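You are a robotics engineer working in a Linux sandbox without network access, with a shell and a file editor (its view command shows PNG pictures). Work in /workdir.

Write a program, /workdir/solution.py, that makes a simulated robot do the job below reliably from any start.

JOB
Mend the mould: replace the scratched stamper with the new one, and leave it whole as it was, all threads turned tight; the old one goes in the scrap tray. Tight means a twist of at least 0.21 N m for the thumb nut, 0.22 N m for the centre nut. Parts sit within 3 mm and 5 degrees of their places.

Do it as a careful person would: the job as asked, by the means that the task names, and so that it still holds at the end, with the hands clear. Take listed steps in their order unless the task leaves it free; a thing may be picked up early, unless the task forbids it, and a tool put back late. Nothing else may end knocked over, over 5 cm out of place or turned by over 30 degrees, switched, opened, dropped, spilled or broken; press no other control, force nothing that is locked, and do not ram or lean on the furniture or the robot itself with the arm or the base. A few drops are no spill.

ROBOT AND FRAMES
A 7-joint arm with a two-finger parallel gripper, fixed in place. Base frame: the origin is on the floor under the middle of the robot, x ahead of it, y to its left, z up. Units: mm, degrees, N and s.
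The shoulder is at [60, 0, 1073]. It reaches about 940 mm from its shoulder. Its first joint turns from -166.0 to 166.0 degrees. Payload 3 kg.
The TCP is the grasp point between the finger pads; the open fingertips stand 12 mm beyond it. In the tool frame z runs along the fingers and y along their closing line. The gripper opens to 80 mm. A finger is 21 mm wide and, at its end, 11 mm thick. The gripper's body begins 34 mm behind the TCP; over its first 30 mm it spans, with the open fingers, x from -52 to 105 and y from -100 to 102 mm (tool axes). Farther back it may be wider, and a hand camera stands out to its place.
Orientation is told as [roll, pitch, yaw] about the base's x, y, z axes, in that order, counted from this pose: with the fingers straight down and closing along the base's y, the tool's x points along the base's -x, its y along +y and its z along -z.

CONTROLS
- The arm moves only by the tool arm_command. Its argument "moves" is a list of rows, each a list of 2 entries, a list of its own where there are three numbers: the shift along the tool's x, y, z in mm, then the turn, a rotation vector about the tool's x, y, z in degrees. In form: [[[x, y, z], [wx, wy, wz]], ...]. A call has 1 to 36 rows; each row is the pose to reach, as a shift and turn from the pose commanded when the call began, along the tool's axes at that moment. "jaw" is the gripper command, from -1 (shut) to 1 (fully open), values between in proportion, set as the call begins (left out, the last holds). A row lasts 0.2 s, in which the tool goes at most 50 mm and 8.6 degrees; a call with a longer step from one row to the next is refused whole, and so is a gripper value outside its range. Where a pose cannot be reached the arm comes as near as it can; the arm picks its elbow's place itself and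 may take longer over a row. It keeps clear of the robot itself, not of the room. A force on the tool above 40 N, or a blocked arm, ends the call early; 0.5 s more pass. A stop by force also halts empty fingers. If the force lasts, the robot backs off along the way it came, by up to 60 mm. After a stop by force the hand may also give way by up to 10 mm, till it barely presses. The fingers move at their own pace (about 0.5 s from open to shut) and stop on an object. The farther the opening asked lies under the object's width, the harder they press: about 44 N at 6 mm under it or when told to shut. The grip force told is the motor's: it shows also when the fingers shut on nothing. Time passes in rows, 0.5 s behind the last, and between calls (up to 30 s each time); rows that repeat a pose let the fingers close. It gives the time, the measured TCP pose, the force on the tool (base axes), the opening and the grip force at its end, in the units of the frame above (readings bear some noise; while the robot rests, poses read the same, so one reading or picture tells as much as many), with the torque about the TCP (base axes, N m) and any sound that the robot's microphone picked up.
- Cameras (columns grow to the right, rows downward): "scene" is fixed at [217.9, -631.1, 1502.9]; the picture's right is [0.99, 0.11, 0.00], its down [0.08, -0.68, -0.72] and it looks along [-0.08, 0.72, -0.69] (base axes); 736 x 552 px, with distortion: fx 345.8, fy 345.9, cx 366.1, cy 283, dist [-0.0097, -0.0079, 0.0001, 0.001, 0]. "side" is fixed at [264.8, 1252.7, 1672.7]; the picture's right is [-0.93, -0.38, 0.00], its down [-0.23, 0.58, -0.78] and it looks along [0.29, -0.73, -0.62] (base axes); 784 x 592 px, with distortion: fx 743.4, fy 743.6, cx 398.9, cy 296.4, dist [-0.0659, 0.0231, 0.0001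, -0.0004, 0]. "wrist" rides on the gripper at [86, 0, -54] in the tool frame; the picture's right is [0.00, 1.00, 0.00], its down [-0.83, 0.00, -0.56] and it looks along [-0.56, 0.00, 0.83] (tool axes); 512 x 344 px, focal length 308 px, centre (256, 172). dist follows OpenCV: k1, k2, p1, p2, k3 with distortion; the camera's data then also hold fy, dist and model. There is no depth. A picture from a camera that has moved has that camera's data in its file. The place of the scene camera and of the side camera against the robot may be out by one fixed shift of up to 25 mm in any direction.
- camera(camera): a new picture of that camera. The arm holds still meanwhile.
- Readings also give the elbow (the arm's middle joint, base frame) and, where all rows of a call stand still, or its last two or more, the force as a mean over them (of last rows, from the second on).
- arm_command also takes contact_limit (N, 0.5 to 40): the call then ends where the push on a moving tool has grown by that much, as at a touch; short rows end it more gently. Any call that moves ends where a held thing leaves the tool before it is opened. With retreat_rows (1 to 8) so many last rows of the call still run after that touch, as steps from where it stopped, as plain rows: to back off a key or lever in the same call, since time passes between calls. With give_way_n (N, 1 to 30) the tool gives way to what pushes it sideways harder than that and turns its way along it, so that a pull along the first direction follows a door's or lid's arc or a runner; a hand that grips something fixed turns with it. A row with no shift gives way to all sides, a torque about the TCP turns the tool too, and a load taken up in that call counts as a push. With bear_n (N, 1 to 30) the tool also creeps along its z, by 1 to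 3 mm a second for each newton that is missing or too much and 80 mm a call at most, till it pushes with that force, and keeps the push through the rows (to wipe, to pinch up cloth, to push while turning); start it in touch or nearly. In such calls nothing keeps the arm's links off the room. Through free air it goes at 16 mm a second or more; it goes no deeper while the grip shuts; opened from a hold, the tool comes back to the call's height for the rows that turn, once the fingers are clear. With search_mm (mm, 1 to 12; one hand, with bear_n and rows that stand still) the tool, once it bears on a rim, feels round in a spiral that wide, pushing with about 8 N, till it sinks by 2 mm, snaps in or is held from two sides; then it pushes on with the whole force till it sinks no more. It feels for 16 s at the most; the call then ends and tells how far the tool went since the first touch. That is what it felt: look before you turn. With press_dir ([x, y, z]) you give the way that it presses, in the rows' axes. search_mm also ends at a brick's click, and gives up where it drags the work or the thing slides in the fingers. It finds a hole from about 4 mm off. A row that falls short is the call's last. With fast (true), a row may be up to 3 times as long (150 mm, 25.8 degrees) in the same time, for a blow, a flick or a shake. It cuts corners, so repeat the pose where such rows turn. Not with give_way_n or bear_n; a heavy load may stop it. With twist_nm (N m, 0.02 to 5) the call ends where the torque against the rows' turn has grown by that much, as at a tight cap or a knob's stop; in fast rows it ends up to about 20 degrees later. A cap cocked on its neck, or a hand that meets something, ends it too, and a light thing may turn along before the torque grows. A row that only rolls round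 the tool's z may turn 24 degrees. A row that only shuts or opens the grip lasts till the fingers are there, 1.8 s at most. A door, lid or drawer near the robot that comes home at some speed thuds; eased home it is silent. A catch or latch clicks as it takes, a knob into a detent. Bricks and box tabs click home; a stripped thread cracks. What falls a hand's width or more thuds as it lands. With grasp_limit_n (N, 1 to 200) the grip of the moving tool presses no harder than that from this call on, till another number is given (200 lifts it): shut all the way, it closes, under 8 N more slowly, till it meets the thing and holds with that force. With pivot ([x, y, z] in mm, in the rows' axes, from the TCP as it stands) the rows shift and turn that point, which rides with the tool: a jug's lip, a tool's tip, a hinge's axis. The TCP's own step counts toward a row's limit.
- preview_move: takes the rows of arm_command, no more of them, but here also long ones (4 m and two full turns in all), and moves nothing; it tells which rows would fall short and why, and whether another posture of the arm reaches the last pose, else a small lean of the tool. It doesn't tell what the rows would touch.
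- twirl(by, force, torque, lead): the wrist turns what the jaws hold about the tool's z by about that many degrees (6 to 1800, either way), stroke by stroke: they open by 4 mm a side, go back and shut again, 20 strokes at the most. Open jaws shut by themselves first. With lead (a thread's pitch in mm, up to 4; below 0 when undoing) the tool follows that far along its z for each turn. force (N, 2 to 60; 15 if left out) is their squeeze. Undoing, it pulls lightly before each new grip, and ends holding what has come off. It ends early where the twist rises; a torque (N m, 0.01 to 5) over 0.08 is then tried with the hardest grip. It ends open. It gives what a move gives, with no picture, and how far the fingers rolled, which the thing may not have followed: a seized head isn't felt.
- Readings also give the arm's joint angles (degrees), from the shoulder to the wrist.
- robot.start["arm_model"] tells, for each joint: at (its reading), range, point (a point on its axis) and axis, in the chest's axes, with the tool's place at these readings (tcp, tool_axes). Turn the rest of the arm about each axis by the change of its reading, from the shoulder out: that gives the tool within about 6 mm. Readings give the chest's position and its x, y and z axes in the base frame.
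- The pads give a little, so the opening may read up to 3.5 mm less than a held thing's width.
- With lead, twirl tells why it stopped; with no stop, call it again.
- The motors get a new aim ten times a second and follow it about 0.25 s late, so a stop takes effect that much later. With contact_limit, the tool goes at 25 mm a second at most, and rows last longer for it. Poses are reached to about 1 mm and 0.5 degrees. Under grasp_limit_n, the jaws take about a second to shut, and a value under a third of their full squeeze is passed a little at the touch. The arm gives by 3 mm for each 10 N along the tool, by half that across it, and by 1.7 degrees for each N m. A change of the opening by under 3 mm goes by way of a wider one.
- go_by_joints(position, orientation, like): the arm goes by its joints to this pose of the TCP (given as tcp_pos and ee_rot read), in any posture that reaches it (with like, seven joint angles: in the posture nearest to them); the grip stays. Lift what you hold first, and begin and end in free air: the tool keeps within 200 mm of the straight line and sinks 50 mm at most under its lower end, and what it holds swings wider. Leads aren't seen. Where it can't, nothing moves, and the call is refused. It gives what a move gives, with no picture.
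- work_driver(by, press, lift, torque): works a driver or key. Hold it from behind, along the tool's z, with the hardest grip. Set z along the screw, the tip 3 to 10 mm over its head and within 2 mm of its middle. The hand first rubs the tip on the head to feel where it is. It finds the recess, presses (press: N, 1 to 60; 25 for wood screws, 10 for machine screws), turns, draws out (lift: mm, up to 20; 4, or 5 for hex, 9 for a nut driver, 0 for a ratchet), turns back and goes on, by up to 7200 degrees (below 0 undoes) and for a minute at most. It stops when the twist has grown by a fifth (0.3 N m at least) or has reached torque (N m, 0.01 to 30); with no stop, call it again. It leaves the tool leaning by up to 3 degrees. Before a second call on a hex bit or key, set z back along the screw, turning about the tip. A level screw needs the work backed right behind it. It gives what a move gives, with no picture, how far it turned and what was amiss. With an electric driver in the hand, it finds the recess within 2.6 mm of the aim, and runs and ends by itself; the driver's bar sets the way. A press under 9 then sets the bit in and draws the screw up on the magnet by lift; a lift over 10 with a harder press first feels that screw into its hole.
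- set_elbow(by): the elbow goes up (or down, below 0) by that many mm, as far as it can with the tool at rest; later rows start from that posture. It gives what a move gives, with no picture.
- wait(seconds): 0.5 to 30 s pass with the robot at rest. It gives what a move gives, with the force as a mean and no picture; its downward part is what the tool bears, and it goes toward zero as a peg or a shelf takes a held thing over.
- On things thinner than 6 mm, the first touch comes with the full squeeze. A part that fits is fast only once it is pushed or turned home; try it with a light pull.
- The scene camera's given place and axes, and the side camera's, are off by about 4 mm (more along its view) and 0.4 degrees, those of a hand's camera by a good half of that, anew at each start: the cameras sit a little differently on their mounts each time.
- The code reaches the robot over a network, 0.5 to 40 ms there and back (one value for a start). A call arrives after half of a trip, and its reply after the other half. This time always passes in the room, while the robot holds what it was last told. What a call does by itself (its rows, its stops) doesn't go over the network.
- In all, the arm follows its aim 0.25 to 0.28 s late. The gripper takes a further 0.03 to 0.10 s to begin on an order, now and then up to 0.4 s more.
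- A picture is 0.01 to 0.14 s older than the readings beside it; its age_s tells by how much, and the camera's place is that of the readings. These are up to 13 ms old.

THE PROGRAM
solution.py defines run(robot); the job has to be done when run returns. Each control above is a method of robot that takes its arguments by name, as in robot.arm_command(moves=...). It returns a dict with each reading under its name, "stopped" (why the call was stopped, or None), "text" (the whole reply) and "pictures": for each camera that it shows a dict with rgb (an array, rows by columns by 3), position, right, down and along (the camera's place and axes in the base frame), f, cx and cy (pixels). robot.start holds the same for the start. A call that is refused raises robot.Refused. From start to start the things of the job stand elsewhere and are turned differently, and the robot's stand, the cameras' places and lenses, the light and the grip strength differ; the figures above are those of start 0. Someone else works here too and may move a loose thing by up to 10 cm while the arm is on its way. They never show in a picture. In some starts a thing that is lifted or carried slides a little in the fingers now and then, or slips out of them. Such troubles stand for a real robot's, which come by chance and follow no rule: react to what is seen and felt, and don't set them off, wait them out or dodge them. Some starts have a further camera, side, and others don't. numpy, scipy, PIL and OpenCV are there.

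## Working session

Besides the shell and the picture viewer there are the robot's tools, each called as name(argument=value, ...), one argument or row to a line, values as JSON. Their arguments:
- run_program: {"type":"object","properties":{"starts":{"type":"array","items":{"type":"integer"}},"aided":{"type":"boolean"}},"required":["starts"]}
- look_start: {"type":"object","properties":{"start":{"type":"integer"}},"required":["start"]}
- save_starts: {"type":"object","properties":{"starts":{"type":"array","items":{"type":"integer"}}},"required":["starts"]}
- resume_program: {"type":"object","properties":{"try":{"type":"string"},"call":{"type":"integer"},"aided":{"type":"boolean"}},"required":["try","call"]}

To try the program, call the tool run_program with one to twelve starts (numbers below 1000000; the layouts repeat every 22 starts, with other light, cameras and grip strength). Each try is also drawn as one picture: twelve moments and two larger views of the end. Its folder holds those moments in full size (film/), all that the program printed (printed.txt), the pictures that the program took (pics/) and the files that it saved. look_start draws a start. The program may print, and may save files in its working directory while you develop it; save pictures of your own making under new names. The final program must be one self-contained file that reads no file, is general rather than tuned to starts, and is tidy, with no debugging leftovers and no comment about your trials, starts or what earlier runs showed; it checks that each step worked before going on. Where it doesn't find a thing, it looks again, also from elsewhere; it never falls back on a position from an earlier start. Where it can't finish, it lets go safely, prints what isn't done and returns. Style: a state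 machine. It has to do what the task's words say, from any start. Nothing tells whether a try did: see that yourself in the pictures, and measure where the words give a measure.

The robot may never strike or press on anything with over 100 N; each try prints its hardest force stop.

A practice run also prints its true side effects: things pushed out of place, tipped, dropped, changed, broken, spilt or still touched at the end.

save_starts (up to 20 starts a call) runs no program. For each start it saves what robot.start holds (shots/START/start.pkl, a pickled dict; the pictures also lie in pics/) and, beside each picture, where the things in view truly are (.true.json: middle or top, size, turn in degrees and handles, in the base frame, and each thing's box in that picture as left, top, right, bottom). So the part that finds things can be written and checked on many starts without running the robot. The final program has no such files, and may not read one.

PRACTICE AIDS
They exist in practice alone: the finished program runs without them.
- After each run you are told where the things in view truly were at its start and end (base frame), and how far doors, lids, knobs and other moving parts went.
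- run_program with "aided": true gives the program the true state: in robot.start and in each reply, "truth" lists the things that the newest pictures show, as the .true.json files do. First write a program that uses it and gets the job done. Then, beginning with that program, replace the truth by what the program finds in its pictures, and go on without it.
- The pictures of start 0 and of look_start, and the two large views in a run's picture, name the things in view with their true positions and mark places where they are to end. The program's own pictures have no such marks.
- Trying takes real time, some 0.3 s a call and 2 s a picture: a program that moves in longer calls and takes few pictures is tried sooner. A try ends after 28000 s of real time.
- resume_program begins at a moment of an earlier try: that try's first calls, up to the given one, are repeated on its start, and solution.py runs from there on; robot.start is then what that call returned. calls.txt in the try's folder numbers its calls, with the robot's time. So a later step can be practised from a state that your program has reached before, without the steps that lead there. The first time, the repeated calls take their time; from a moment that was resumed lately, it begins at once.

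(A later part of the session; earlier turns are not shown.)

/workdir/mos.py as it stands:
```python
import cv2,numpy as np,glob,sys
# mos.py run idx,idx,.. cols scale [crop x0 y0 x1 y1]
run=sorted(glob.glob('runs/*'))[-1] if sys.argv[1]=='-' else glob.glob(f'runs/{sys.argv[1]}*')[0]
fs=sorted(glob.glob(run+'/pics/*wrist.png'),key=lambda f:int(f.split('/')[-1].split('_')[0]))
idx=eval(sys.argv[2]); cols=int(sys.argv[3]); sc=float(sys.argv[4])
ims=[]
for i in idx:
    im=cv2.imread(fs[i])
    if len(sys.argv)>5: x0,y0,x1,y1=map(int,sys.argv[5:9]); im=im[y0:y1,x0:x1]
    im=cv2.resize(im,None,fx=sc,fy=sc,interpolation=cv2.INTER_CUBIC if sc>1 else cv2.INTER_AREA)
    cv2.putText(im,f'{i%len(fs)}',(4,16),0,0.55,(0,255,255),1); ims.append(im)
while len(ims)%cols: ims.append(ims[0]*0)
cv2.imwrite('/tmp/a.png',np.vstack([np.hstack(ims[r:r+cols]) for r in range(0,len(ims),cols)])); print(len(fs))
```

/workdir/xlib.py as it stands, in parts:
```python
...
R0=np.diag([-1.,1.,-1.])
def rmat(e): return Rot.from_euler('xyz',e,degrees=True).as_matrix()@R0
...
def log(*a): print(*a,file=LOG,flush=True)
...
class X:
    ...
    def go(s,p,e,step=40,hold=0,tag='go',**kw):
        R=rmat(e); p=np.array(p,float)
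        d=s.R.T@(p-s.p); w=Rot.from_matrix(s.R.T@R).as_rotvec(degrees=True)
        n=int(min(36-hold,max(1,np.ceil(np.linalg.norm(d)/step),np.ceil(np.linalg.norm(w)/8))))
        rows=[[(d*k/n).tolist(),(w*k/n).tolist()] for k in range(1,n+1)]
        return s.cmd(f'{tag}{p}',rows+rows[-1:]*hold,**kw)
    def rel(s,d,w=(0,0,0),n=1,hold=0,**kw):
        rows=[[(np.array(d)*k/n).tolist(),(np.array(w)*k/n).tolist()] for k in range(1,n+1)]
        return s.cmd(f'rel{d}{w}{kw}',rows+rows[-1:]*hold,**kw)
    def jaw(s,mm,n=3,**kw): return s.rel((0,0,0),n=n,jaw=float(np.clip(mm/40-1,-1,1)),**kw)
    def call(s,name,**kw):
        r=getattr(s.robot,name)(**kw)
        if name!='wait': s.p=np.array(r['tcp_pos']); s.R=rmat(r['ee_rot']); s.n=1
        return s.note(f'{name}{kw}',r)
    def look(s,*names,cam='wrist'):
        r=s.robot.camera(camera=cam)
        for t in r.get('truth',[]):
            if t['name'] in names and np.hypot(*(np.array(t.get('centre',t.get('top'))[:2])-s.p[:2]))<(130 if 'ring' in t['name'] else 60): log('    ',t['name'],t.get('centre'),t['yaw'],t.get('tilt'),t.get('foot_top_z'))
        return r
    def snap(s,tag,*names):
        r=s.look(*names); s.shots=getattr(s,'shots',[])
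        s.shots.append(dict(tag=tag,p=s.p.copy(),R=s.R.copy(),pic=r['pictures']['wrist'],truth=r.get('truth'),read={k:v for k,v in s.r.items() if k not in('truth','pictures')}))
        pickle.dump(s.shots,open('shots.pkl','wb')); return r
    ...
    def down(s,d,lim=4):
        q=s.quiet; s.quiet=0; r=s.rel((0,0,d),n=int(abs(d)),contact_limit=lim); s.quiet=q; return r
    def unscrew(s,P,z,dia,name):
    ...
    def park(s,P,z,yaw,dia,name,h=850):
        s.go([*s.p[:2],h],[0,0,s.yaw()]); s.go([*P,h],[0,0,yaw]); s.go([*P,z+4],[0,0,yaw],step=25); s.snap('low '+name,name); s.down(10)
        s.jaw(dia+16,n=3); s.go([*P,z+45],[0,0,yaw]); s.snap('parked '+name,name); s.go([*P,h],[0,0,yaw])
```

run_program(
  starts=[0],
  aided=true,
)

```text
start 0: the program ran to its end; ended at 387 s after 211 calls; force stops 0; side effects: none; picture: runs/013_start0/film.png
truly, at the start (base frame, mm): stamper middle [544.0, 71.0, 746.0], turned -151.0 degrees; clamp ring middle [618.0, 400.0, 786.0], turned -90.0 degrees; thick washer middle [722.0, 400.0, 795.0], turned -90.0 degrees; thick washer middle [566.0, 490.0, 795.0], turned -90.0 degrees; thick washer middle [566.0, 310.0, 795.0], turned -90.0 degrees; thumb nut middle [722.0, 400.0, 807.0], turned -90.0 degrees; thumb nut middle [566.0, 490.0, 807.0], turned -90.0 degrees; thumb nut middle [566.0, 310.0, 807.0], turned -90.0 degrees; centre nut middle [618.0, 400.0, 801.0], turned -90.0 degrees; scratched stamper middle [618.0, 400.0, 786.0], turned -90.0 degrees; scrap tray top [820.0, 135.0, 744.0], turned -90.0 degrees
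truly, at the end (base frame, mm): stamper middle [544.0, 71.0, 746.0], turned -151.0 degrees; clamp ring middle [618.0, 400.0, 786.0], turned -90.0 degrees; thick washer middle [622.0, -75.0, 744.0], turned -90.0 degrees; thick washer middle [559.0, -75.0, 744.0], turned -90.0 degrees; thick washer middle [500.0, -75.0, 744.0], turned -90.0 degrees; thumb nut middle [621.0, -140.0, 748.0], turned -127.0 degrees; thumb nut middle [560.0, -140.0, 748.0], turned -45.0 degrees; thumb nut middle [602.0, 109.0, 749.0], turned 95.0 degrees; centre nut middle [618.0, 400.0, 801.0], turned -90.0 degrees; scratched stamper middle [618.0, 400.0, 786.0], turned -90.0 degrees; scrap tray top [820.0, 135.0, 744.0], turned -90.0 degrees; scrap tray middle [820.0, 135.0, 751.0], turned -90.0 degrees; leaflet middle [957.0, 559.0, 873.0], turned -86.0 degrees
```

```bash
cd /workdir; R=$(ls -d runs/* | tail -1); cut -c1-200 $R/log.txt; tail -1 $R/calls.txt
```

```text
rel(0, 0, -7)(0, 0, 0){'contact_limit': 4} t 78.1 [566.6, 309.5, 820.3] [0.2, 0.0, -147.9] F [-0.8, -0.9, -0.7] T [0.04, 0.02, 0.03] w 28.6 20.7 | stopped in row 3: CONTACT
rel(0, 0, -7)(0, 0, 0){'contact_limit': 4} t 89.9 [565.4, 309.5, 827.6] [0.0, -0.2, -148.2] F [0.0, -0.2, -1.3] T [0.02, -0.01, -0.02] w 28.6 17.3 | 
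strokes 9
     thumb nut [566.0, 310.0, 838.0] -13.0 0 [830.0, 846.0]
go[ 500. -140.  850.] t 95.9 [534.9, 87.0, 849.8] [-0.1, -0.6, 15.9] F [1.7, -4.8, 0.8] T [0.46, 0.04, 0.04] w 0.0 16.0 | stopped in row 8: the held thing left the tool; the commanded pose is now the 
rel(0, 0, 10)(0, 0, 0){'contact_limit': 4} t 100.7 [501.0, -134.4, 751.1] [-0.1, -0.1, 0.7] F [-1.1, 0.3, 1.1] T [-0.01, -0.01, -0.01] w 0.0 33.7 | stopped in row 9: CONTACT
rel(0, 0, 0)(0, 0, 0){'jaw': -1, 'grasp_limit_n': 20} t 112.6 [567.5, 310.3, 805.5] [0.2, 0.4, 0.1] F [-0.3, -0.9, 0.7] T [-0.03, 0.01, 0.03] w 23.0 21.6 | m [-0.08, -0.31, 0.16]
     thick washer [566.0, 311.0, 820.0] -90.0 0 [816.0, 824.0]
     thick washer [499.0, -75.0, 748.0] -90.0 0 [744.0, 752.0]
rel(0, 0, 10)(0, 0, 0){'contact_limit': 4} t 120.7 [500.0, -74.4, 754.4] [0.0, 0.1, -0.1] F [-0.7, -0.3, 0.2] T [0.01, -0.04, 0.04] w 23.0 21.6 | stopped in row 6: CONTACT
     thick washer [500.0, -75.0, 744.0] -90.0 0 [740.0, 748.0]
rel(0, 0, -7)(0, 0, 0){'contact_limit': 4} t 204.3 [567.1, 489.8, 818.8] [0.1, 0.1, -135.7] F [-0.3, -0.9, -0.5] T [-0.03, -0.02, 0.05] w 28.6 17.6 | stopped in row 4: CONTACT
rel(0, 0, -7)(0, 0, 0){'contact_limit': 4} t 215.9 [565.1, 490.2, 828.4] [0.1, 0.0, -136.0] F [-0.2, -0.2, -0.7] T [0.02, -0.01, -0.04] w 29.0 17.1 | 
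strokes 9
     thumb nut [567.0, 491.0, 836.0] 0.0 0 [828.0, 844.0]
     thumb nut [560.0, -142.0, 750.0] -45.0 0 [742.0, 758.0]
rel(0, 0, 10)(0, 0, 0){'contact_limit': 4} t 226.5 [558.9, -139.9, 755.6] [0.0, 0.0, 0.0] F [-0.5, 0.3, 0.9] T [-0.04, 0.0, -0.02] w 29.0 17.9 | stopped in row 5: CONTACT
     thumb nut [560.0, -140.0, 748.0] -45.0 0 [740.0, 756.0]
rel(0, 0, 0)(0, 0, 0){'jaw': -1, 'grasp_limit_n': 20} t 237.5 [568.9, 488.8, 803.7] [0.0, 0.0, 0.1] F [0.2, 0.2, 0.0] T [0.03, 0.0, -0.03] w 23.0 21.2 | m [0.05, -0.03, -0.03]
     thick washer [566.0, 490.0, 820.0] -90.0 0 [816.0, 824.0]
     thick washer [559.0, -75.0, 748.0] -90.0 0 [744.0, 752.0]
     thick washer [500.0, -75.0, 744.0] -90.0 0 [740.0, 748.0]
rel(0, 0, 10)(0, 0, 0){'contact_limit': 4} t 246.8 [559.7, -74.3, 752.9] [0.0, 0.0, 0.1] F [-1.1, 0.1, 1.5] T [0.01, 0.0, 0.02] w 23.0 21.2 | stopped in row 7: CONTACT
     thick washer [559.0, -75.0, 744.0] -90.0 0 [740.0, 748.0]
     thick washer [500.0, -75.0, 744.0] -90.0 0 [740.0, 748.0]
rel(0, 0, -7)(0, 0, 0){'contact_limit': 4} t 328.5 [722.3, 400.0, 819.6] [0.2, -0.1, -148.4] F [-0.1, -1.1, -0.3] T [0.02, -0.02, 0.01] w 29.6 16.9 | stopped in row 2: CONTACT
rel(0, 0, -7)(0, 0, 0){'contact_limit': 4} t 339.4 [722.0, 399.7, 820.5] [0.1, 0.0, -148.7] F [0.7, -0.6, 0.2] T [-0.05, -0.12, 0.01] w 29.6 17.1 | stopped in row 4: CONTACT
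rel(0, 0, -7)(0, 0, 0){'contact_limit': 4} t 351.0 [721.8, 400.0, 827.9] [0.0, 0.1, -148.8] F [-1.4, -0.2, -0.6] T [0.04, 0.03, 0.02] w 29.5 21.1 | 
strokes 10
     thumb nut [722.0, 400.0, 837.0] -91.0 0 [829.0, 845.0]
     thumb nut [621.0, -140.0, 749.0] -127.0 0 [741.0, 758.0]
rel(0, 0, 10)(0, 0, 0){'contact_limit': 4} t 361.3 [619.0, -140.5, 754.5] [0.1, 0.1, 0.0] F [-0.6, -0.5, 0.3] T [-0.03, 0.02, -0.01] w 29.6 20.7 | stopped in row 6: CONTACT
     thumb nut [621.0, -140.0, 748.0] -127.0 0 [740.0, 756.0]
rel(0, 0, 0)(0, 0, 0){'jaw': -1, 'grasp_limit_n': 20} t 371.9 [720.3, 401.1, 805.8] [-0.1, 0.2, 0.0] F [-0.3, 0.0, 0.6] T [0.01, 0.0, -0.01] w 23.2 16.7 | m [0.2, -0.18, -0.16]
     thick washer [723.0, 400.0, 819.0] -90.0 0 [815.0, 823.0]
     thick washer [623.0, -76.0, 747.0] -90.0 0 [743.0, 752.0]
rel(0, 0, 10)(0, 0, 0){'contact_limit': 4} t 380.4 [621.3, -75.8, 753.9] [0.0, 0.0, 0.0] F [-0.1, 0.5, 0.8] T [-0.04, -0.04, -0.01] w 23.2 16.7 | stopped in row 5: CONTACT
     thick washer [622.0, -75.0, 744.0] -90.0 0 [740.0, 748.0]
211 387.3 s camera
```

```bash
cd /workdir; python3 mos.py - 'list(range(1,13))+[-1]+[19,20,21]' 4 0.9; grep -n -B3 -A3 " 95.9 s" runs/013_start0/calls.txt
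```

```text
29
42-42 93.2 s arm_command
43-43 93.3 s camera
44-44 94.0 s arm_command
45:45 95.9 s arm_command
46-46 98.5 s arm_command
47-47 98.5 s camera
48-48 100.7 s arm_command
```

View /tmp/a.png

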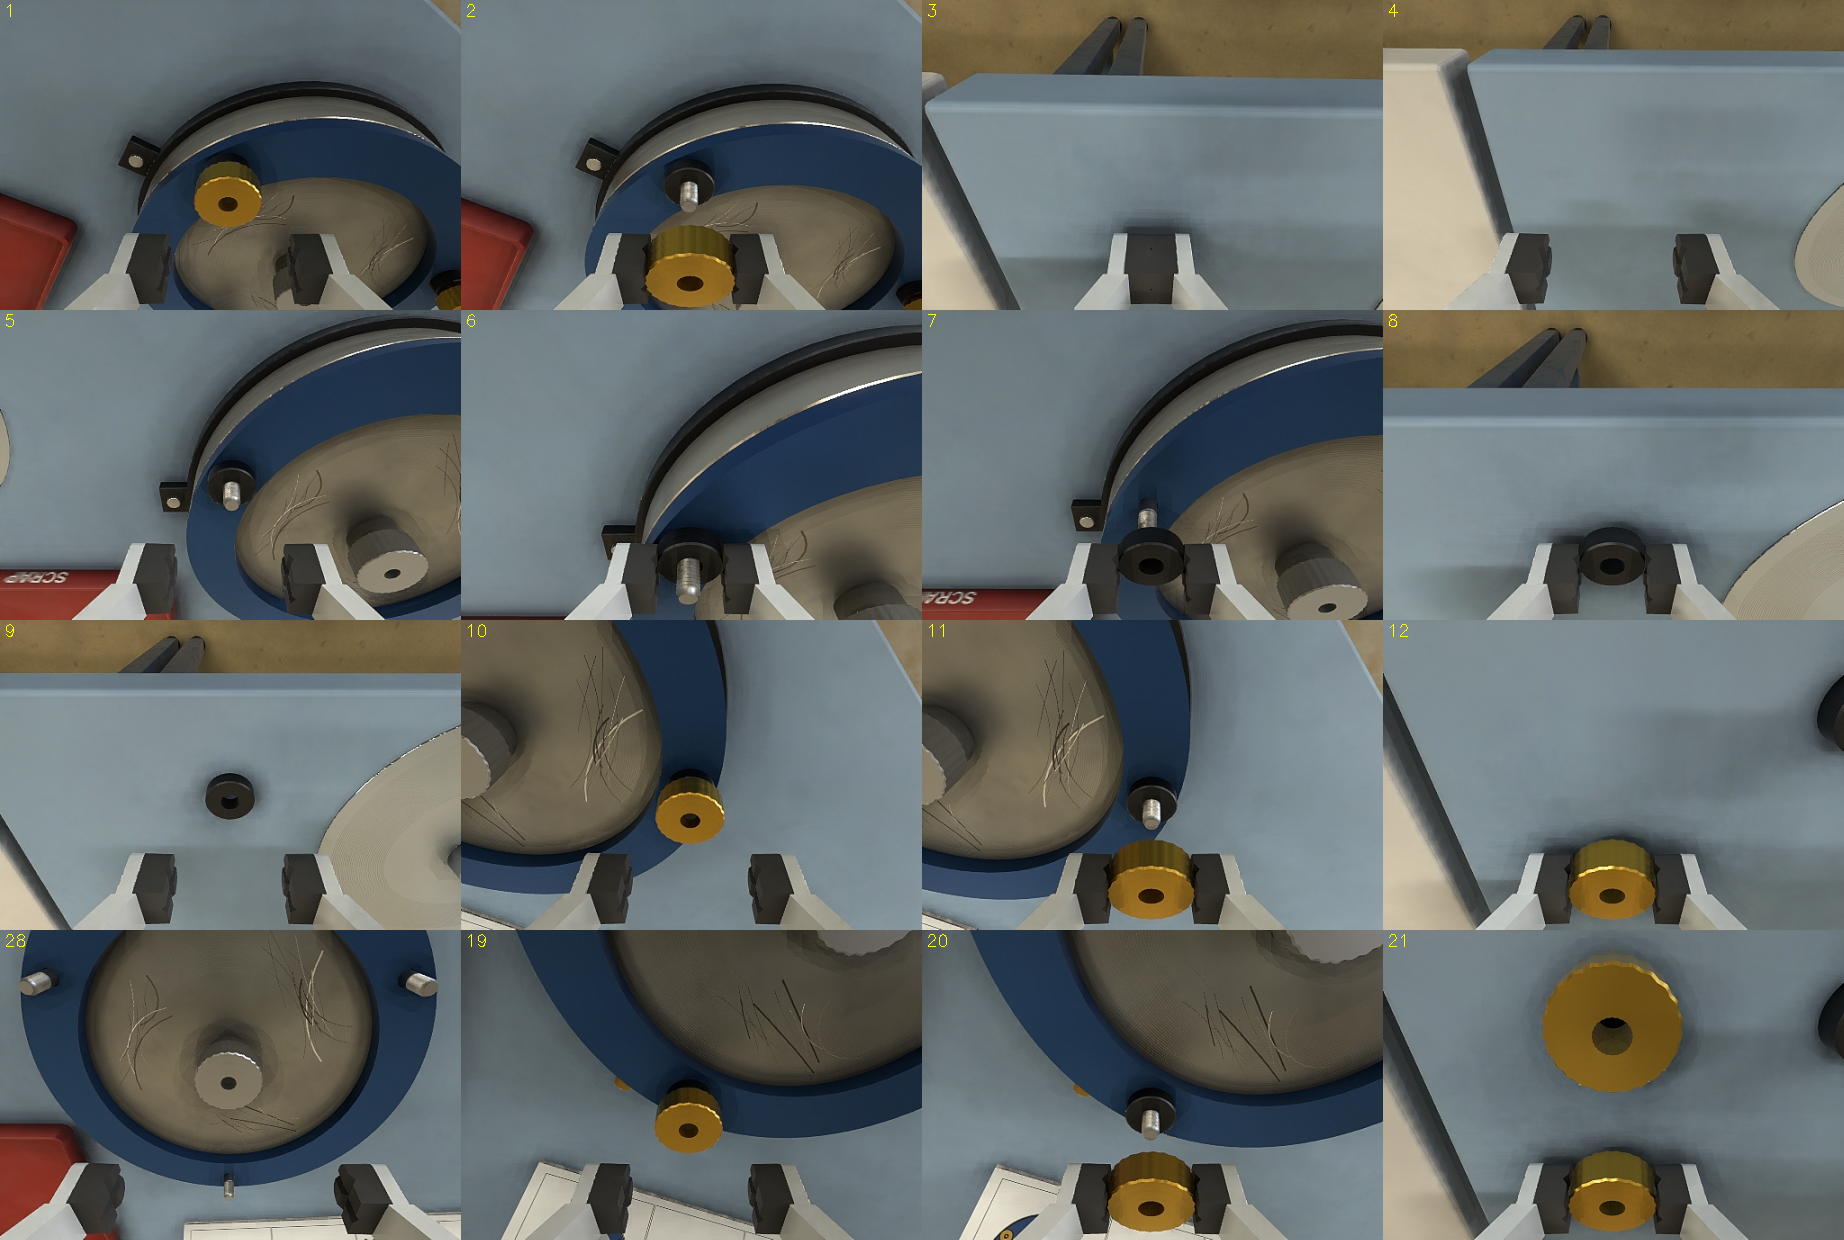

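```bash
cd /workdir; cat > e.py <<'E'
def run(robot):
    x=X(robot); x.quiet=1
    C=np.array([618,400]); a=220; G=C+102.5*np.array([np.cos(np.radians(a)),np.sin(np.radians(a))]); yaw=a-90
    for k in range(3): x.go([*G,860+k*3],[0,0,yaw],jaw=0.2)
    x.snap('over ring'); x.go([*G,794.5],[0,0,yaw],step=15,hold=1); x.snap('at ring')
    x.quiet=0; x.rel((0,0,0),n=6,jaw=-1,grasp_limit_n=200); x.snap('grip ring','clamp ring')
    for i in range(4):
        x.rel((0,0,-5),n=4,hold=2,contact_limit=15); x.snap('lift ring','clamp ring')
    x.rel((0,0,-25),n=5,hold=2,contact_limit=15); x.snap('held ring','clamp ring')
    x.call('wait',seconds=10); x.snap('held ring','clamp ring')
    D=np.array([-30,280]); x.go([*(G+D),840],[0,0,yaw],step=20); x.snap('held ring','clamp ring')
    x.go([*(G+D),765],[0,0,yaw],step=15); x.snap('low ring','clamp ring')
    x.down(14,lim=12); x.snap('down ring','clamp ring'); x.jaw(48); x.go([*(G+D),800],[0,0,yaw],step=15); x.snap('parked ring','clamp ring')
    x.quiet=1
    x.go([*(G+D),880],[0,0,30]); x.snap('parked ring2','clamp ring')
    x.unscrew(C,806,38,'centre nut'); x.park((690,-110),753,0,38,'centre nut')
    x.go([*C,850],[0,0,0],jaw=0.2); x.snap('over old'); x.go([*C,794.5],[0,0,0],step=15,hold=1)
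    x.quiet=0; x.rel((0,0,0),n=6,jaw=-1,grasp_limit_n=200); x.snap('grip old'); x.rel((0,0,-20),n=10,contact_limit=8); x.snap('held old','scratched stamper')
    x.rel((0,0,-30),n=5,hold=2);x.snap('held old','scratched stamper')
    x.go([818,135,845],[0,0,0],step=25);x.snap('held old','scratched stamper'); x.go([818,135,764],[0,0,0],step=20); x.down(12); x.jaw(48); x.go([800,135,850],[0,0,0]); x.snap('old in tray','scratched stamper')
    x.quiet=1;x.go([*C,880],[0,0,0],jaw=1); x.snap('bare');x.go([*C,840],[0,0,0]); x.snap('bare')
E
cat xlib.py e.py > solution.py
```

```text
(no output)
```

resume_program(
  try="013_start0",
  call=210,
  aided=true,
)

```text
start 0: the program ran to its end; ended at 564 s after 103 calls; force stops 1, the hardest at 40 N; side effects: none; picture: runs/014_start0/film.png
truly, at the start (base frame, mm): stamper middle [544.0, 71.0, 746.0], turned -151.0 degrees; clamp ring middle [618.0, 400.0, 786.0], turned -90.0 degrees; thick washer middle [722.0, 400.0, 795.0], turned -90.0 degrees; thick washer middle [566.0, 490.0, 795.0], turned -90.0 degrees; thick washer middle [566.0, 310.0, 795.0], turned -90.0 degrees; thumb nut middle [722.0, 400.0, 807.0], turned -90.0 degrees; thumb nut middle [566.0, 490.0, 807.0], turned -90.0 degrees; thumb nut middle [566.0, 310.0, 807.0], turned -90.0 degrees; centre nut middle [618.0, 400.0, 801.0], turned -90.0 degrees; scratched stamper middle [618.0, 400.0, 786.0], turned -90.0 degrees; scrap tray top [820.0, 135.0, 744.0], turned -90.0 degrees
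truly, at the end (base frame, mm): stamper middle [544.0, 71.0, 746.0], turned -151.0 degrees; clamp ring middle [589.0, 681.0, 745.0], turned -89.0 degrees; thick washer middle [693.0, 683.0, 754.0], turned -89.0 degrees; thick washer middle [561.0, -74.0, 744.0], turned -90.0 degrees; thick washer middle [501.0, -74.0, 744.0], turned -90.0 degrees; thumb nut middle [647.0, 19.0, 748.0], turned 167.0 degrees; thumb nut middle [561.0, -140.0, 748.0], turned -45.0 degrees; thumb nut middle [512.0, 310.0, 748.0], turned -94.0 degrees; centre nut middle [691.0, -110.0, 748.0], turned -39.0 degrees; scratched stamper middle [820.0, 135.0, 750.0], turned -90.0 degrees; scrap tray top [820.0, 135.0, 744.0], turned -90.0 degrees; scrap tray middle [820.0, 135.0, 751.0], turned -90.0 degrees; leaflet middle [957.0, 559.0, 873.0], turned -86.0 degrees
```

```bash
cd /workdir; R=$(ls -d runs/* | tail -1); cut -c1-200 $R/log.txt; tail -1 $R/calls.txt
```

```text
rel(0, 0, 0)(0, 0, 0){'jaw': -1, 'grasp_limit_n': 200} t 400.0 [539.3, 333.7, 794.9] [-0.2, -0.2, 129.8] F [0.4, -0.5, 0.3] T [-0.07, -0.13, -0.12] w 28.5 44.2 | m [0.81, 0.05, 0.21] / stops so far: 1
     clamp ring [618.0, 400.0, 786.0] -90.0 0 [781.0, 791.0]
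rel(0, 0, -5)(0, 0, 0){'contact_limit': 15} t 401.8 [538.6, 335.3, 798.8] [0.8, -0.3, 129.8] F [1.3, 1.2, -5.2] T [-0.29, 0.36, -0.18] w 28.5 43.9 | m [1.08, 1.48, -4.76] / stops so far: 1, the hardes
     clamp ring [618.0, 400.0, 788.0] -90.0 1 [780.0, 796.0]
rel(0, 0, -5)(0, 0, 0){'contact_limit': 15} t 403.5 [540.3, 334.3, 803.9] [1.1, -0.2, 129.5] F [1.1, -1.2, -5.3] T [-0.42, 0.43, -0.29] w 28.5 44.3 | m [0.74, -0.19, -5.09] / stops so far: 1, the hard
     clamp ring [618.0, 400.0, 791.0] -90.0 2 [780.0, 802.0]
rel(0, 0, -5)(0, 0, 0){'contact_limit': 15} t 405.2 [539.8, 334.1, 807.2] [1.0, -0.1, 129.5] F [1.7, 1.5, -4.5] T [-0.36, 0.4, -0.23] w 28.5 44.3 | m [1.23, 0.82, -5.7] / stops so far: 1, the hardest 
     clamp ring [618.0, 400.0, 796.0] -90.0 2 [784.0, 808.0]
rel(0, 0, -5)(0, 0, 0){'contact_limit': 15} t 407.0 [541.1, 334.6, 813.8] [1.1, -0.1, 129.5] F [2.1, 1.5, -5.5] T [-0.41, 0.37, -0.2] w 28.5 43.6 | m [1.39, 1.56, -5.67] / stops so far: 1, the hardest
     clamp ring [618.0, 400.0, 800.0] -90.0 3 [787.0, 812.0]
rel(0, 0, -25)(0, 0, 0){'contact_limit': 15} t 408.9 [539.1, 335.0, 840.1] [0.2, 0.2, 130.2] F [0.6, 0.4, -5.4] T [-0.34, 0.45, 0.0] w 28.6 43.7 | m [-0.14, 0.3, -4.82] / stops so far: 1, the hardest 
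     clamp ring [617.0, 401.0, 827.0] -89.0 2 [815.0, 839.0]
wait{'seconds': 10} t 419.5 [539.2, 335.0, 840.0] [-0.1, -0.1, 130.2] F [0.2, -0.9, -4.3] T [-0.32, 0.46, -0.02] w 28.7 43.5 | m [-0.04, -0.06, -5.2] / stops so far: 1, the hardest at 40 N
     clamp ring [617.0, 401.0, 827.0] -89.0 2 [817.0, 838.0]
go[509.48 614.11 840.  ] t 423.8 [510.0, 616.2, 839.7] [-0.1, 0.1, 130.0] F [0.7, 0.2, -5.4] T [-0.35, 0.41, -0.01] w 28.7 44.2 | stops so far: 1, the hardest at 40 N
     clamp ring [588.0, 682.0, 828.0] -89.0 2 [817.0, 839.0]
go[509.48 614.11 765.  ] t 425.3 [511.9, 615.4, 765.1] [-0.2, 0.1, 130.0] F [0.3, -0.2, -5.0] T [-0.3, 0.43, -0.01] w 28.7 43.9 | stops so far: 1, the hardest at 40 N
     clamp ring [588.0, 681.0, 753.0] -89.0 2 [742.0, 764.0]
rel(0, 0, 14)(0, 0, 0){'contact_limit': 12} t 428.6 [511.3, 614.8, 753.9] [-0.8, 0.1, 129.9] F [-0.7, -2.4, 3.9] T [0.04, 0.07, -0.01] w 28.3 43.8 | stops so far: 1, the hardest at 40 N
     clamp ring [589.0, 682.0, 745.0] -89.0 0 [740.0, 750.0]
rel(0, 0, 0)(0, 0, 0){'jaw': 0.19999999999999996} t 431.2 [510.7, 615.0, 752.3] [-0.2, 0.2, 129.9] F [-0.2, 0.7, 0.4] T [-0.03, 0.05, 0.01] w 48.4 0.1 | m [-0.14, -0.15, -0.12] / stops so far: 1, the 
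go[509.48 614.11 800.  ] t 432.5 [509.3, 615.4, 799.0] [-0.2, 0.2, 129.9] F [-0.3, -0.4, -1.4] T [-0.01, 0.0, -0.01] w 48.4 0.2 | stops so far: 1, the hardest at 40 N
     clamp ring [589.0, 681.0, 745.0] -89.0 0 [740.0, 750.0]
     clamp ring [589.0, 681.0, 745.0] -89.0 0 [740.0, 750.0]
rel(0, 0, -7)(0, 0, 0){'contact_limit': 4} t 514.0 [618.4, 400.6, 813.7] [-0.1, 0.1, -144.3] F [-0.2, -0.4, 0.5] T [0.0, 0.02, 0.05] w 37.4 17.7 | stops so far: 1, the hardest at 40 N / stopped in row
rel(0, 0, -7)(0, 0, 0){'contact_limit': 4} t 525.5 [618.5, 398.6, 820.7] [0.0, 0.0, -144.1] F [-0.6, 0.4, -1.3] T [-0.02, -0.01, -0.02] w 37.1 17.3 | stops so far: 1, the hardest at 40 N
strokes 9
     centre nut [619.0, 400.0, 832.0] -3.0 0 [824.0, 840.0]
     centre nut [692.0, -109.0, 753.0] -39.0 0 [745.0, 761.0]
rel(0, 0, 10)(0, 0, 0){'contact_limit': 4} t 536.5 [690.5, -110.0, 753.6] [-0.3, -0.1, -0.2] F [0.6, -0.5, -0.4] T [0.0, 0.0, 0.0] w 37.1 18.0 | stops so far: 1, the hardest at 40 N / stopped in row 9
     centre nut [691.0, -110.0, 748.0] -39.0 0 [740.0, 756.0]
rel(0, 0, 0)(0, 0, 0){'jaw': -1, 'grasp_limit_n': 200} t 546.3 [617.7, 400.1, 794.1] [0.1, 0.1, 0.2] F [-0.4, -0.7, 0.1] T [-0.06, 0.03, 0.0] w 31.7 44.1 | m [-0.09, -0.32, 0.18] / stops so far: 1, th
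rel(0, 0, -20)(0, 0, 0){'contact_limit': 8} t 548.9 [618.4, 400.0, 813.3] [0.1, 0.1, 0.2] F [0.8, -0.4, -2.9] T [0.0, -0.01, 0.03] w 31.7 43.9 | stops so far: 1, the hardest at 40 N
     scratched stamper [619.0, 400.0, 806.0] -90.0 0 [799.0, 812.0]
rel(0, 0, -30)(0, 0, 0){} t 550.9 [617.8, 400.6, 843.9] [0.1, 0.1, 0.2] F [-0.6, -1.4, -2.8] T [0.04, 0.0, 0.01] w 31.7 44.3 | m [-0.05, -0.05, -3.19] / stops so far: 1, the hardest at 40 N
     scratched stamper [618.0, 400.0, 836.0] -90.0 0 [830.0, 843.0]
go[818. 135. 845.] t 554.2 [818.7, 136.6, 845.0] [0.2, 0.1, 0.2] F [0.2, 0.0, -2.0] T [-0.01, 0.01, 0.01] w 31.7 44.1 | stops so far: 1, the hardest at 40 N
     scratched stamper [819.0, 136.0, 837.0] -90.0 0 [831.0, 844.0]
go[818. 135. 764.] t 555.7 [818.8, 135.7, 763.7] [0.1, 0.0, 0.2] F [-0.5, -0.7, -3.2] T [-0.02, 0.01, 0.01] w 31.7 43.5 | stops so far: 1, the hardest at 40 N
rel(0, 0, 12)(0, 0, 0){'contact_limit': 4} t 558.0 [820.0, 135.3, 758.0] [0.1, 0.1, 0.2] F [0.3, 0.3, -2.9] T [-0.03, -0.04, 0.0] w 31.7 44.4 | stops so far: 1, the hardest at 40 N / stopped in row 9:
rel(0, 0, 0)(0, 0, 0){'jaw': 0.19999999999999996} t 559.4 [820.0, 135.4, 757.9] [0.1, 0.0, 0.2] F [0.2, -0.4, 0.5] T [0.01, -0.01, 0.0] w 48.7 0.0 | m [-0.04, -0.07, -0.43] / stops so far: 1, the hard
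go[800. 135. 850.] t 560.6 [801.3, 136.4, 848.4] [0.1, 0.0, 0.2] F [0.1, -0.6, 0.9] T [-0.02, -0.01, 0.01] w 48.7 0.1 | stops so far: 1, the hardest at 40 N
     scratched stamper [820.0, 135.0, 750.0] -90.0 0 [744.0, 757.0]
313 564.1 s camera
```

```bash
cd /workdir; sed -i 's/SKIP=(/SKIP=("stops so far",/' xlib.py; python3 mos.py - '[1,2,6,7,11,12,13,14,16,17,19,20,21,22,23,24]' 4 0.9;  python3 -c "
import pickle
print([(i+1,s['tag']) for i,s in enumerate(pickle.load(open('runs/014_start0/shots.pkl','rb')))])"; diff <(head -210 runs/013_start0/calls.txt) <(head -210 runs/014_start0/calls.txt) | head -8; ls runs/014_start0/pics | head -8;ls runs/014_start0/film
```

```text
26
[(1, 'over ring'), (2, 'at ring'), (3, 'grip ring'), (4, 'lift ring'), (5, 'lift ring'), (6, 'lift ring'), (7, 'lift ring'), (8, 'held ring'), (9, 'held ring'), (10, 'held ring'), (11, 'low ring'), (12, 'down ring'), (13, 'parked ring'), (14, 'parked ring2'), (15, 'over centre nut'), (16, 'held centre nut'), (17, 'low centre nut'), (18, 'parked centre nut'), (19, 'over old'), (20, 'grip old'), (21, 'held old'), (22, 'held old'), (23, 'held old'), (24, 'old in tray'), (25, 'bare'), (26, 'bare')]
6c6
< 6 9.3 s arm_command
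---
> 6 9.2 s arm_command
11,30c11,30
< 11 23.2 s arm_command
< 12 24.0 s arm_command
< 13 26.1 s arm_command
255_wrist.json
255_wrist.png
257_wrist.json
257_wrist.png
259_wrist.json
259_wrist.png
261_wrist.json
261_wrist.png
00_0s.png
01_26s.png
02_52s.png
03_88s.png
04_111s.png
05_141s.png
06_178s.png
07_220s.png
08_274s.png
09_382s.png
10_474s.png
11_564s.png
```

View /tmp/a.png

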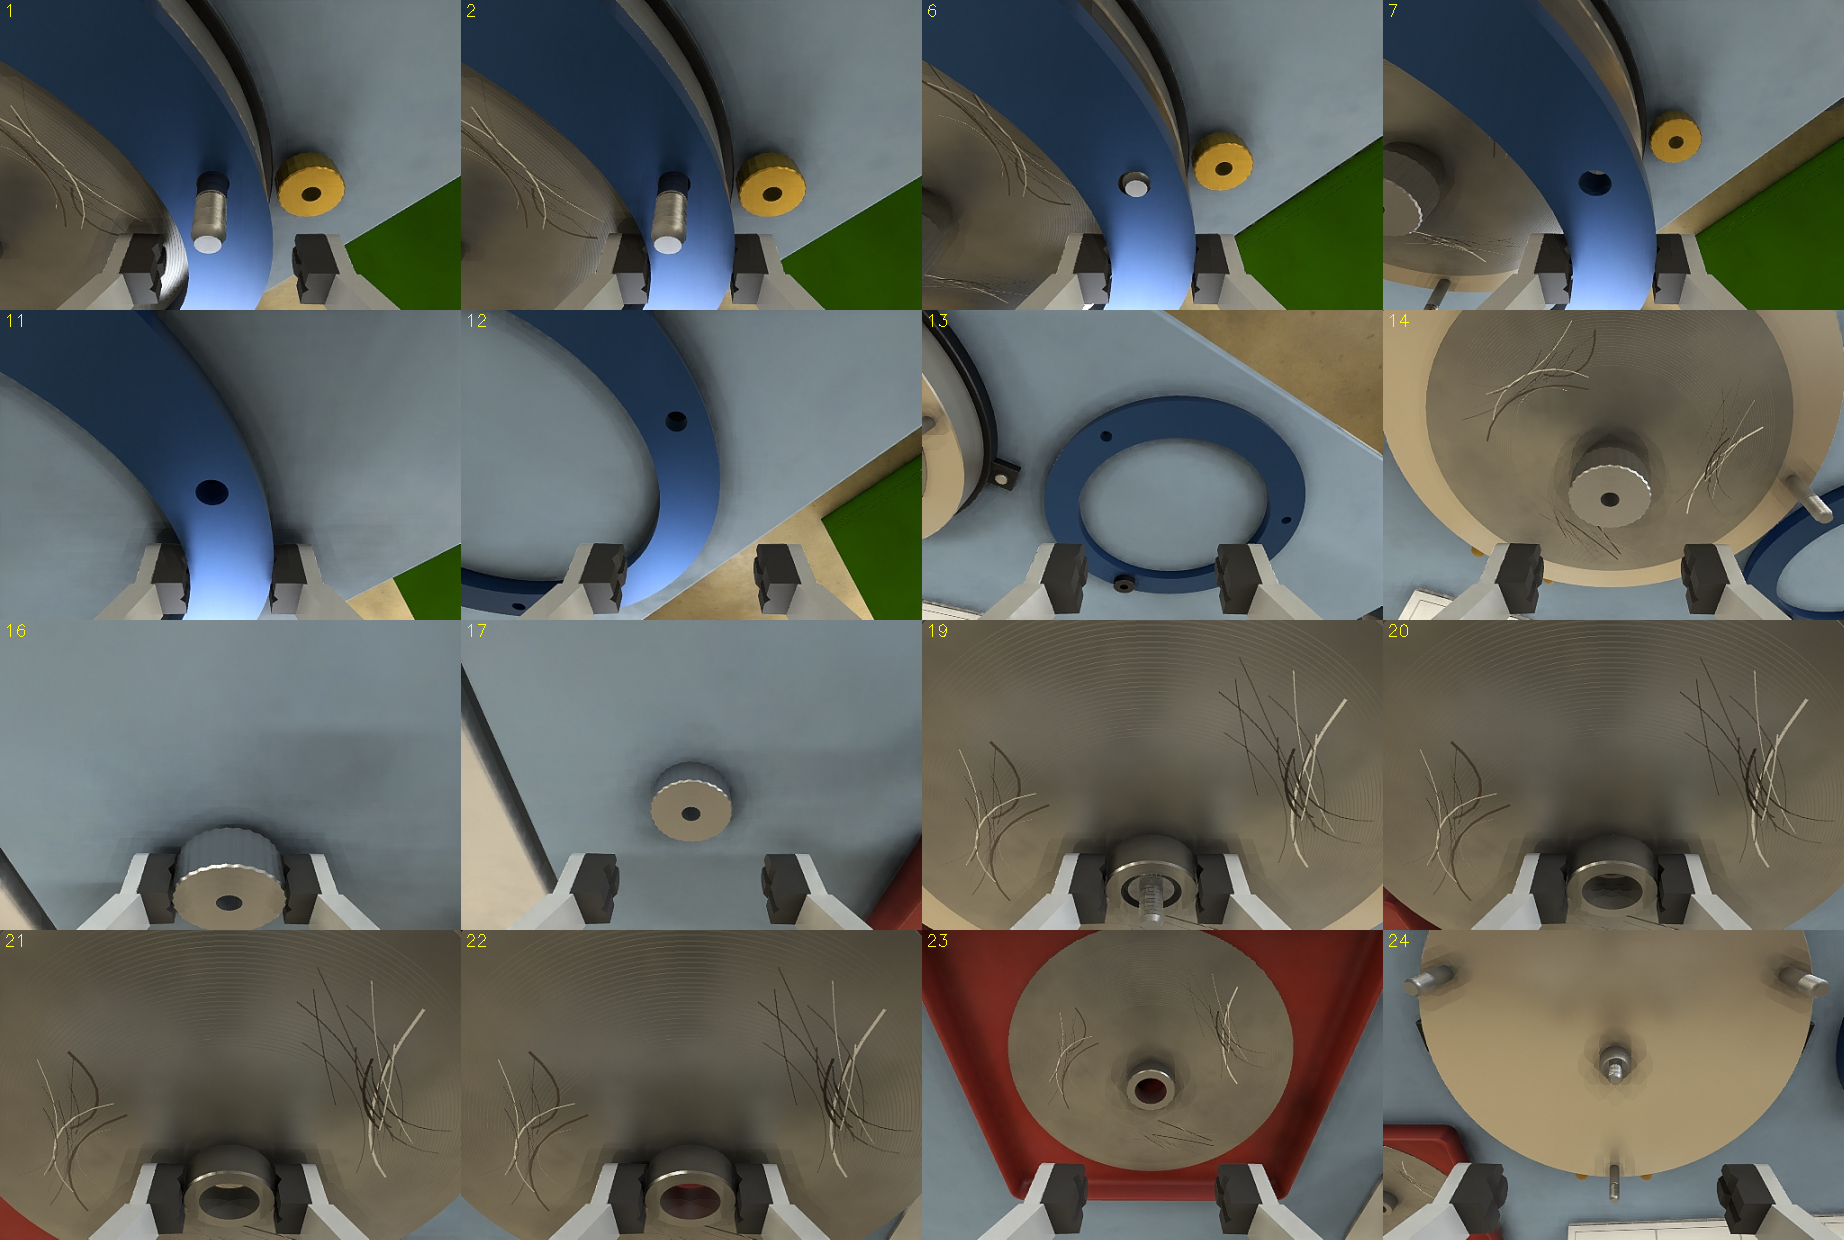

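```bash
cd /workdir; cat > e.py <<'E'
def run(robot):
    x=X(robot); x.quiet=1
    def find(name,near):
        tr=[t for t in robot.camera(camera='scene')['truth']+robot.camera(camera='wrist')['truth'] if t['name']==name]
        t=min(tr,key=lambda t:np.hypot(*(np.array(t['centre'][:2])-near))); log('  at',t['centre'],t['tilt']); return np.array(t['centre'])
    # washer on the far stud
    P=np.array([722,400])
    for k in range(3): x.go([*P,850+k*3],[0,0,0],jaw=0)
    x.go([*P,804.5],[0,0,0],step=15,hold=1); x.rel((0,0,0),n=6,jaw=-1,grasp_limit_n=30);x.rel((0,0,-25),n=6,contact_limit=8)
    for o in ([0,0],[0,1],[0,2],[0,3],[-2,0]):
        x.go([*(P+o),830],[0,0,0]); x.down(26,lim=5); x.look('thick washer'); x.go([*x.p[:2],830],[0,0,0],step=10)
    x.go([*P,850],[0,0,0]); x.go([620,-75,850],[0,0,0],step=25); x.go([620,-75,757],[0,0,0],step=25);x.down(8); x.jaw(40); x.go([620,-75,820],[0,0,0])
    C=np.array([618,400]); a=220; G=C+102.5*np.array([np.cos(np.radians(a)),np.sin(np.radians(a))]); yaw=a-90
    for k in range(3): x.go([*G,860+k*3],[0,0,yaw],jaw=0.2)
    x.go([*G,794.5],[0,0,yaw],step=15,hold=1); x.rel((0,0,0),n=6,jaw=-1,grasp_limit_n=200)
    x.quiet=0; x.rel((0,0,0),(-2,0,0),n=2,hold=1); x.look('clamp ring'); x.quiet=1
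    e=Rot.from_matrix(rmat([0,0,yaw])@Rot.from_rotvec([-2,0,0],degrees=True).as_matrix()@R0).as_euler('xyz',degrees=True)
    x.quiet=0; x.go([*G,806],e,step=2,hold=2); x.look('clamp ring'); x.go([*G,830],e,step=3,hold=2); x.snap('held ring level','clamp ring'); x.quiet=1
    for o in ([0,0,0],[1,0,0],[2,0,0],[0,-2,0],[0,0,.5],[0,0,-1],[3,0,0]):
        e2=e+[0,0,o[2]]
        x.go([*(G+o[:2]),830],e2); log(o); x.down(36,lim=10); x.look('clamp ring'); x.go([*x.p[:2],830],e2,step=4)
    x.go([*G,830],e); x.down(36,lim=10); x.jaw(48); x.go([*G,850],[0,0,yaw]); x.go([560,-140,850],[0,0,0])
    N=np.array([560,-140])
    for F in (20,200):
        for rep in range(3):
            N=find('thumb nut',N)[:2]; x.go([*N,800],[0,0,0],jaw=0.2); x.go([*N,753.5],[0,0,0],step=15); x.rel((0,0,0),n=6,jaw=-1,grasp_limit_n=F); x.go([*N,800],[0,0,0]); x.snap('carry0','thumb nut')
            for k,Q in enumerate([(700,-150),(600,-150),(750,-100),(620,-150)]):
                r=x.go([*Q,800],[0,0,20*(k%2)])
                if r['stopped']: break
            log('carried',F,rep,k,r['gripper_width'],r['finger_force']); x.snap('carry1','thumb nut')
            if not r['stopped']: x.go([*Q,758],[0,0,0]); x.down(9)
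            N=x.p[:2].copy(); x.jaw(48); x.go([*N,830],[0,0,0])
E
cat xlib.py e.py > solution.py
```

```text
(no output)
```

resume_program(
  try="013_start0",
  call=210,
  aided=true,
)

```text
start 0: the program ran to its end; ended at 620 s after 165 calls; force stops 2, the hardest at 45 N; side effects: none; picture: runs/015_start0/film.png
truly, at the start (base frame, mm): stamper middle [544.0, 71.0, 746.0], turned -151.0 degrees; clamp ring middle [618.0, 400.0, 786.0], turned -90.0 degrees; thick washer middle [722.0, 400.0, 795.0], turned -90.0 degrees; thick washer middle [566.0, 490.0, 795.0], turned -90.0 degrees; thick washer middle [566.0, 310.0, 795.0], turned -90.0 degrees; thumb nut middle [722.0, 400.0, 807.0], turned -90.0 degrees; thumb nut middle [566.0, 490.0, 807.0], turned -90.0 degrees; thumb nut middle [566.0, 310.0, 807.0], turned -90.0 degrees; centre nut middle [618.0, 400.0, 801.0], turned -90.0 degrees; scratched stamper middle [618.0, 400.0, 786.0], turned -90.0 degrees; scrap tray top [820.0, 135.0, 744.0], turned -90.0 degrees
truly, at the end (base frame, mm): stamper middle [544.0, 71.0, 746.0], turned -151.0 degrees; clamp ring middle [619.0, 400.0, 786.0], turned -90.0 degrees; thick washer middle [618.0, -75.0, 744.0], turned -90.0 degrees; thick washer middle [561.0, -74.0, 744.0], turned -90.0 degrees; thick washer middle [501.0, -74.0, 744.0], turned -90.0 degrees; thumb nut middle [647.0, 19.0, 748.0], turned 167.0 degrees; thumb nut middle [620.0, -149.0, 748.0], turned -35.0 degrees; thumb nut middle [512.0, 310.0, 748.0], turned -94.0 degrees; centre nut middle [618.0, 400.0, 801.0], turned -90.0 degrees; scratched stamper middle [618.0, 400.0, 786.0], turned -90.0 degrees; scrap tray top [820.0, 135.0, 744.0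], turned -90.0 degrees; scrap tray middle [820.0, 135.0, 751.0], turned -90.0 degrees
```

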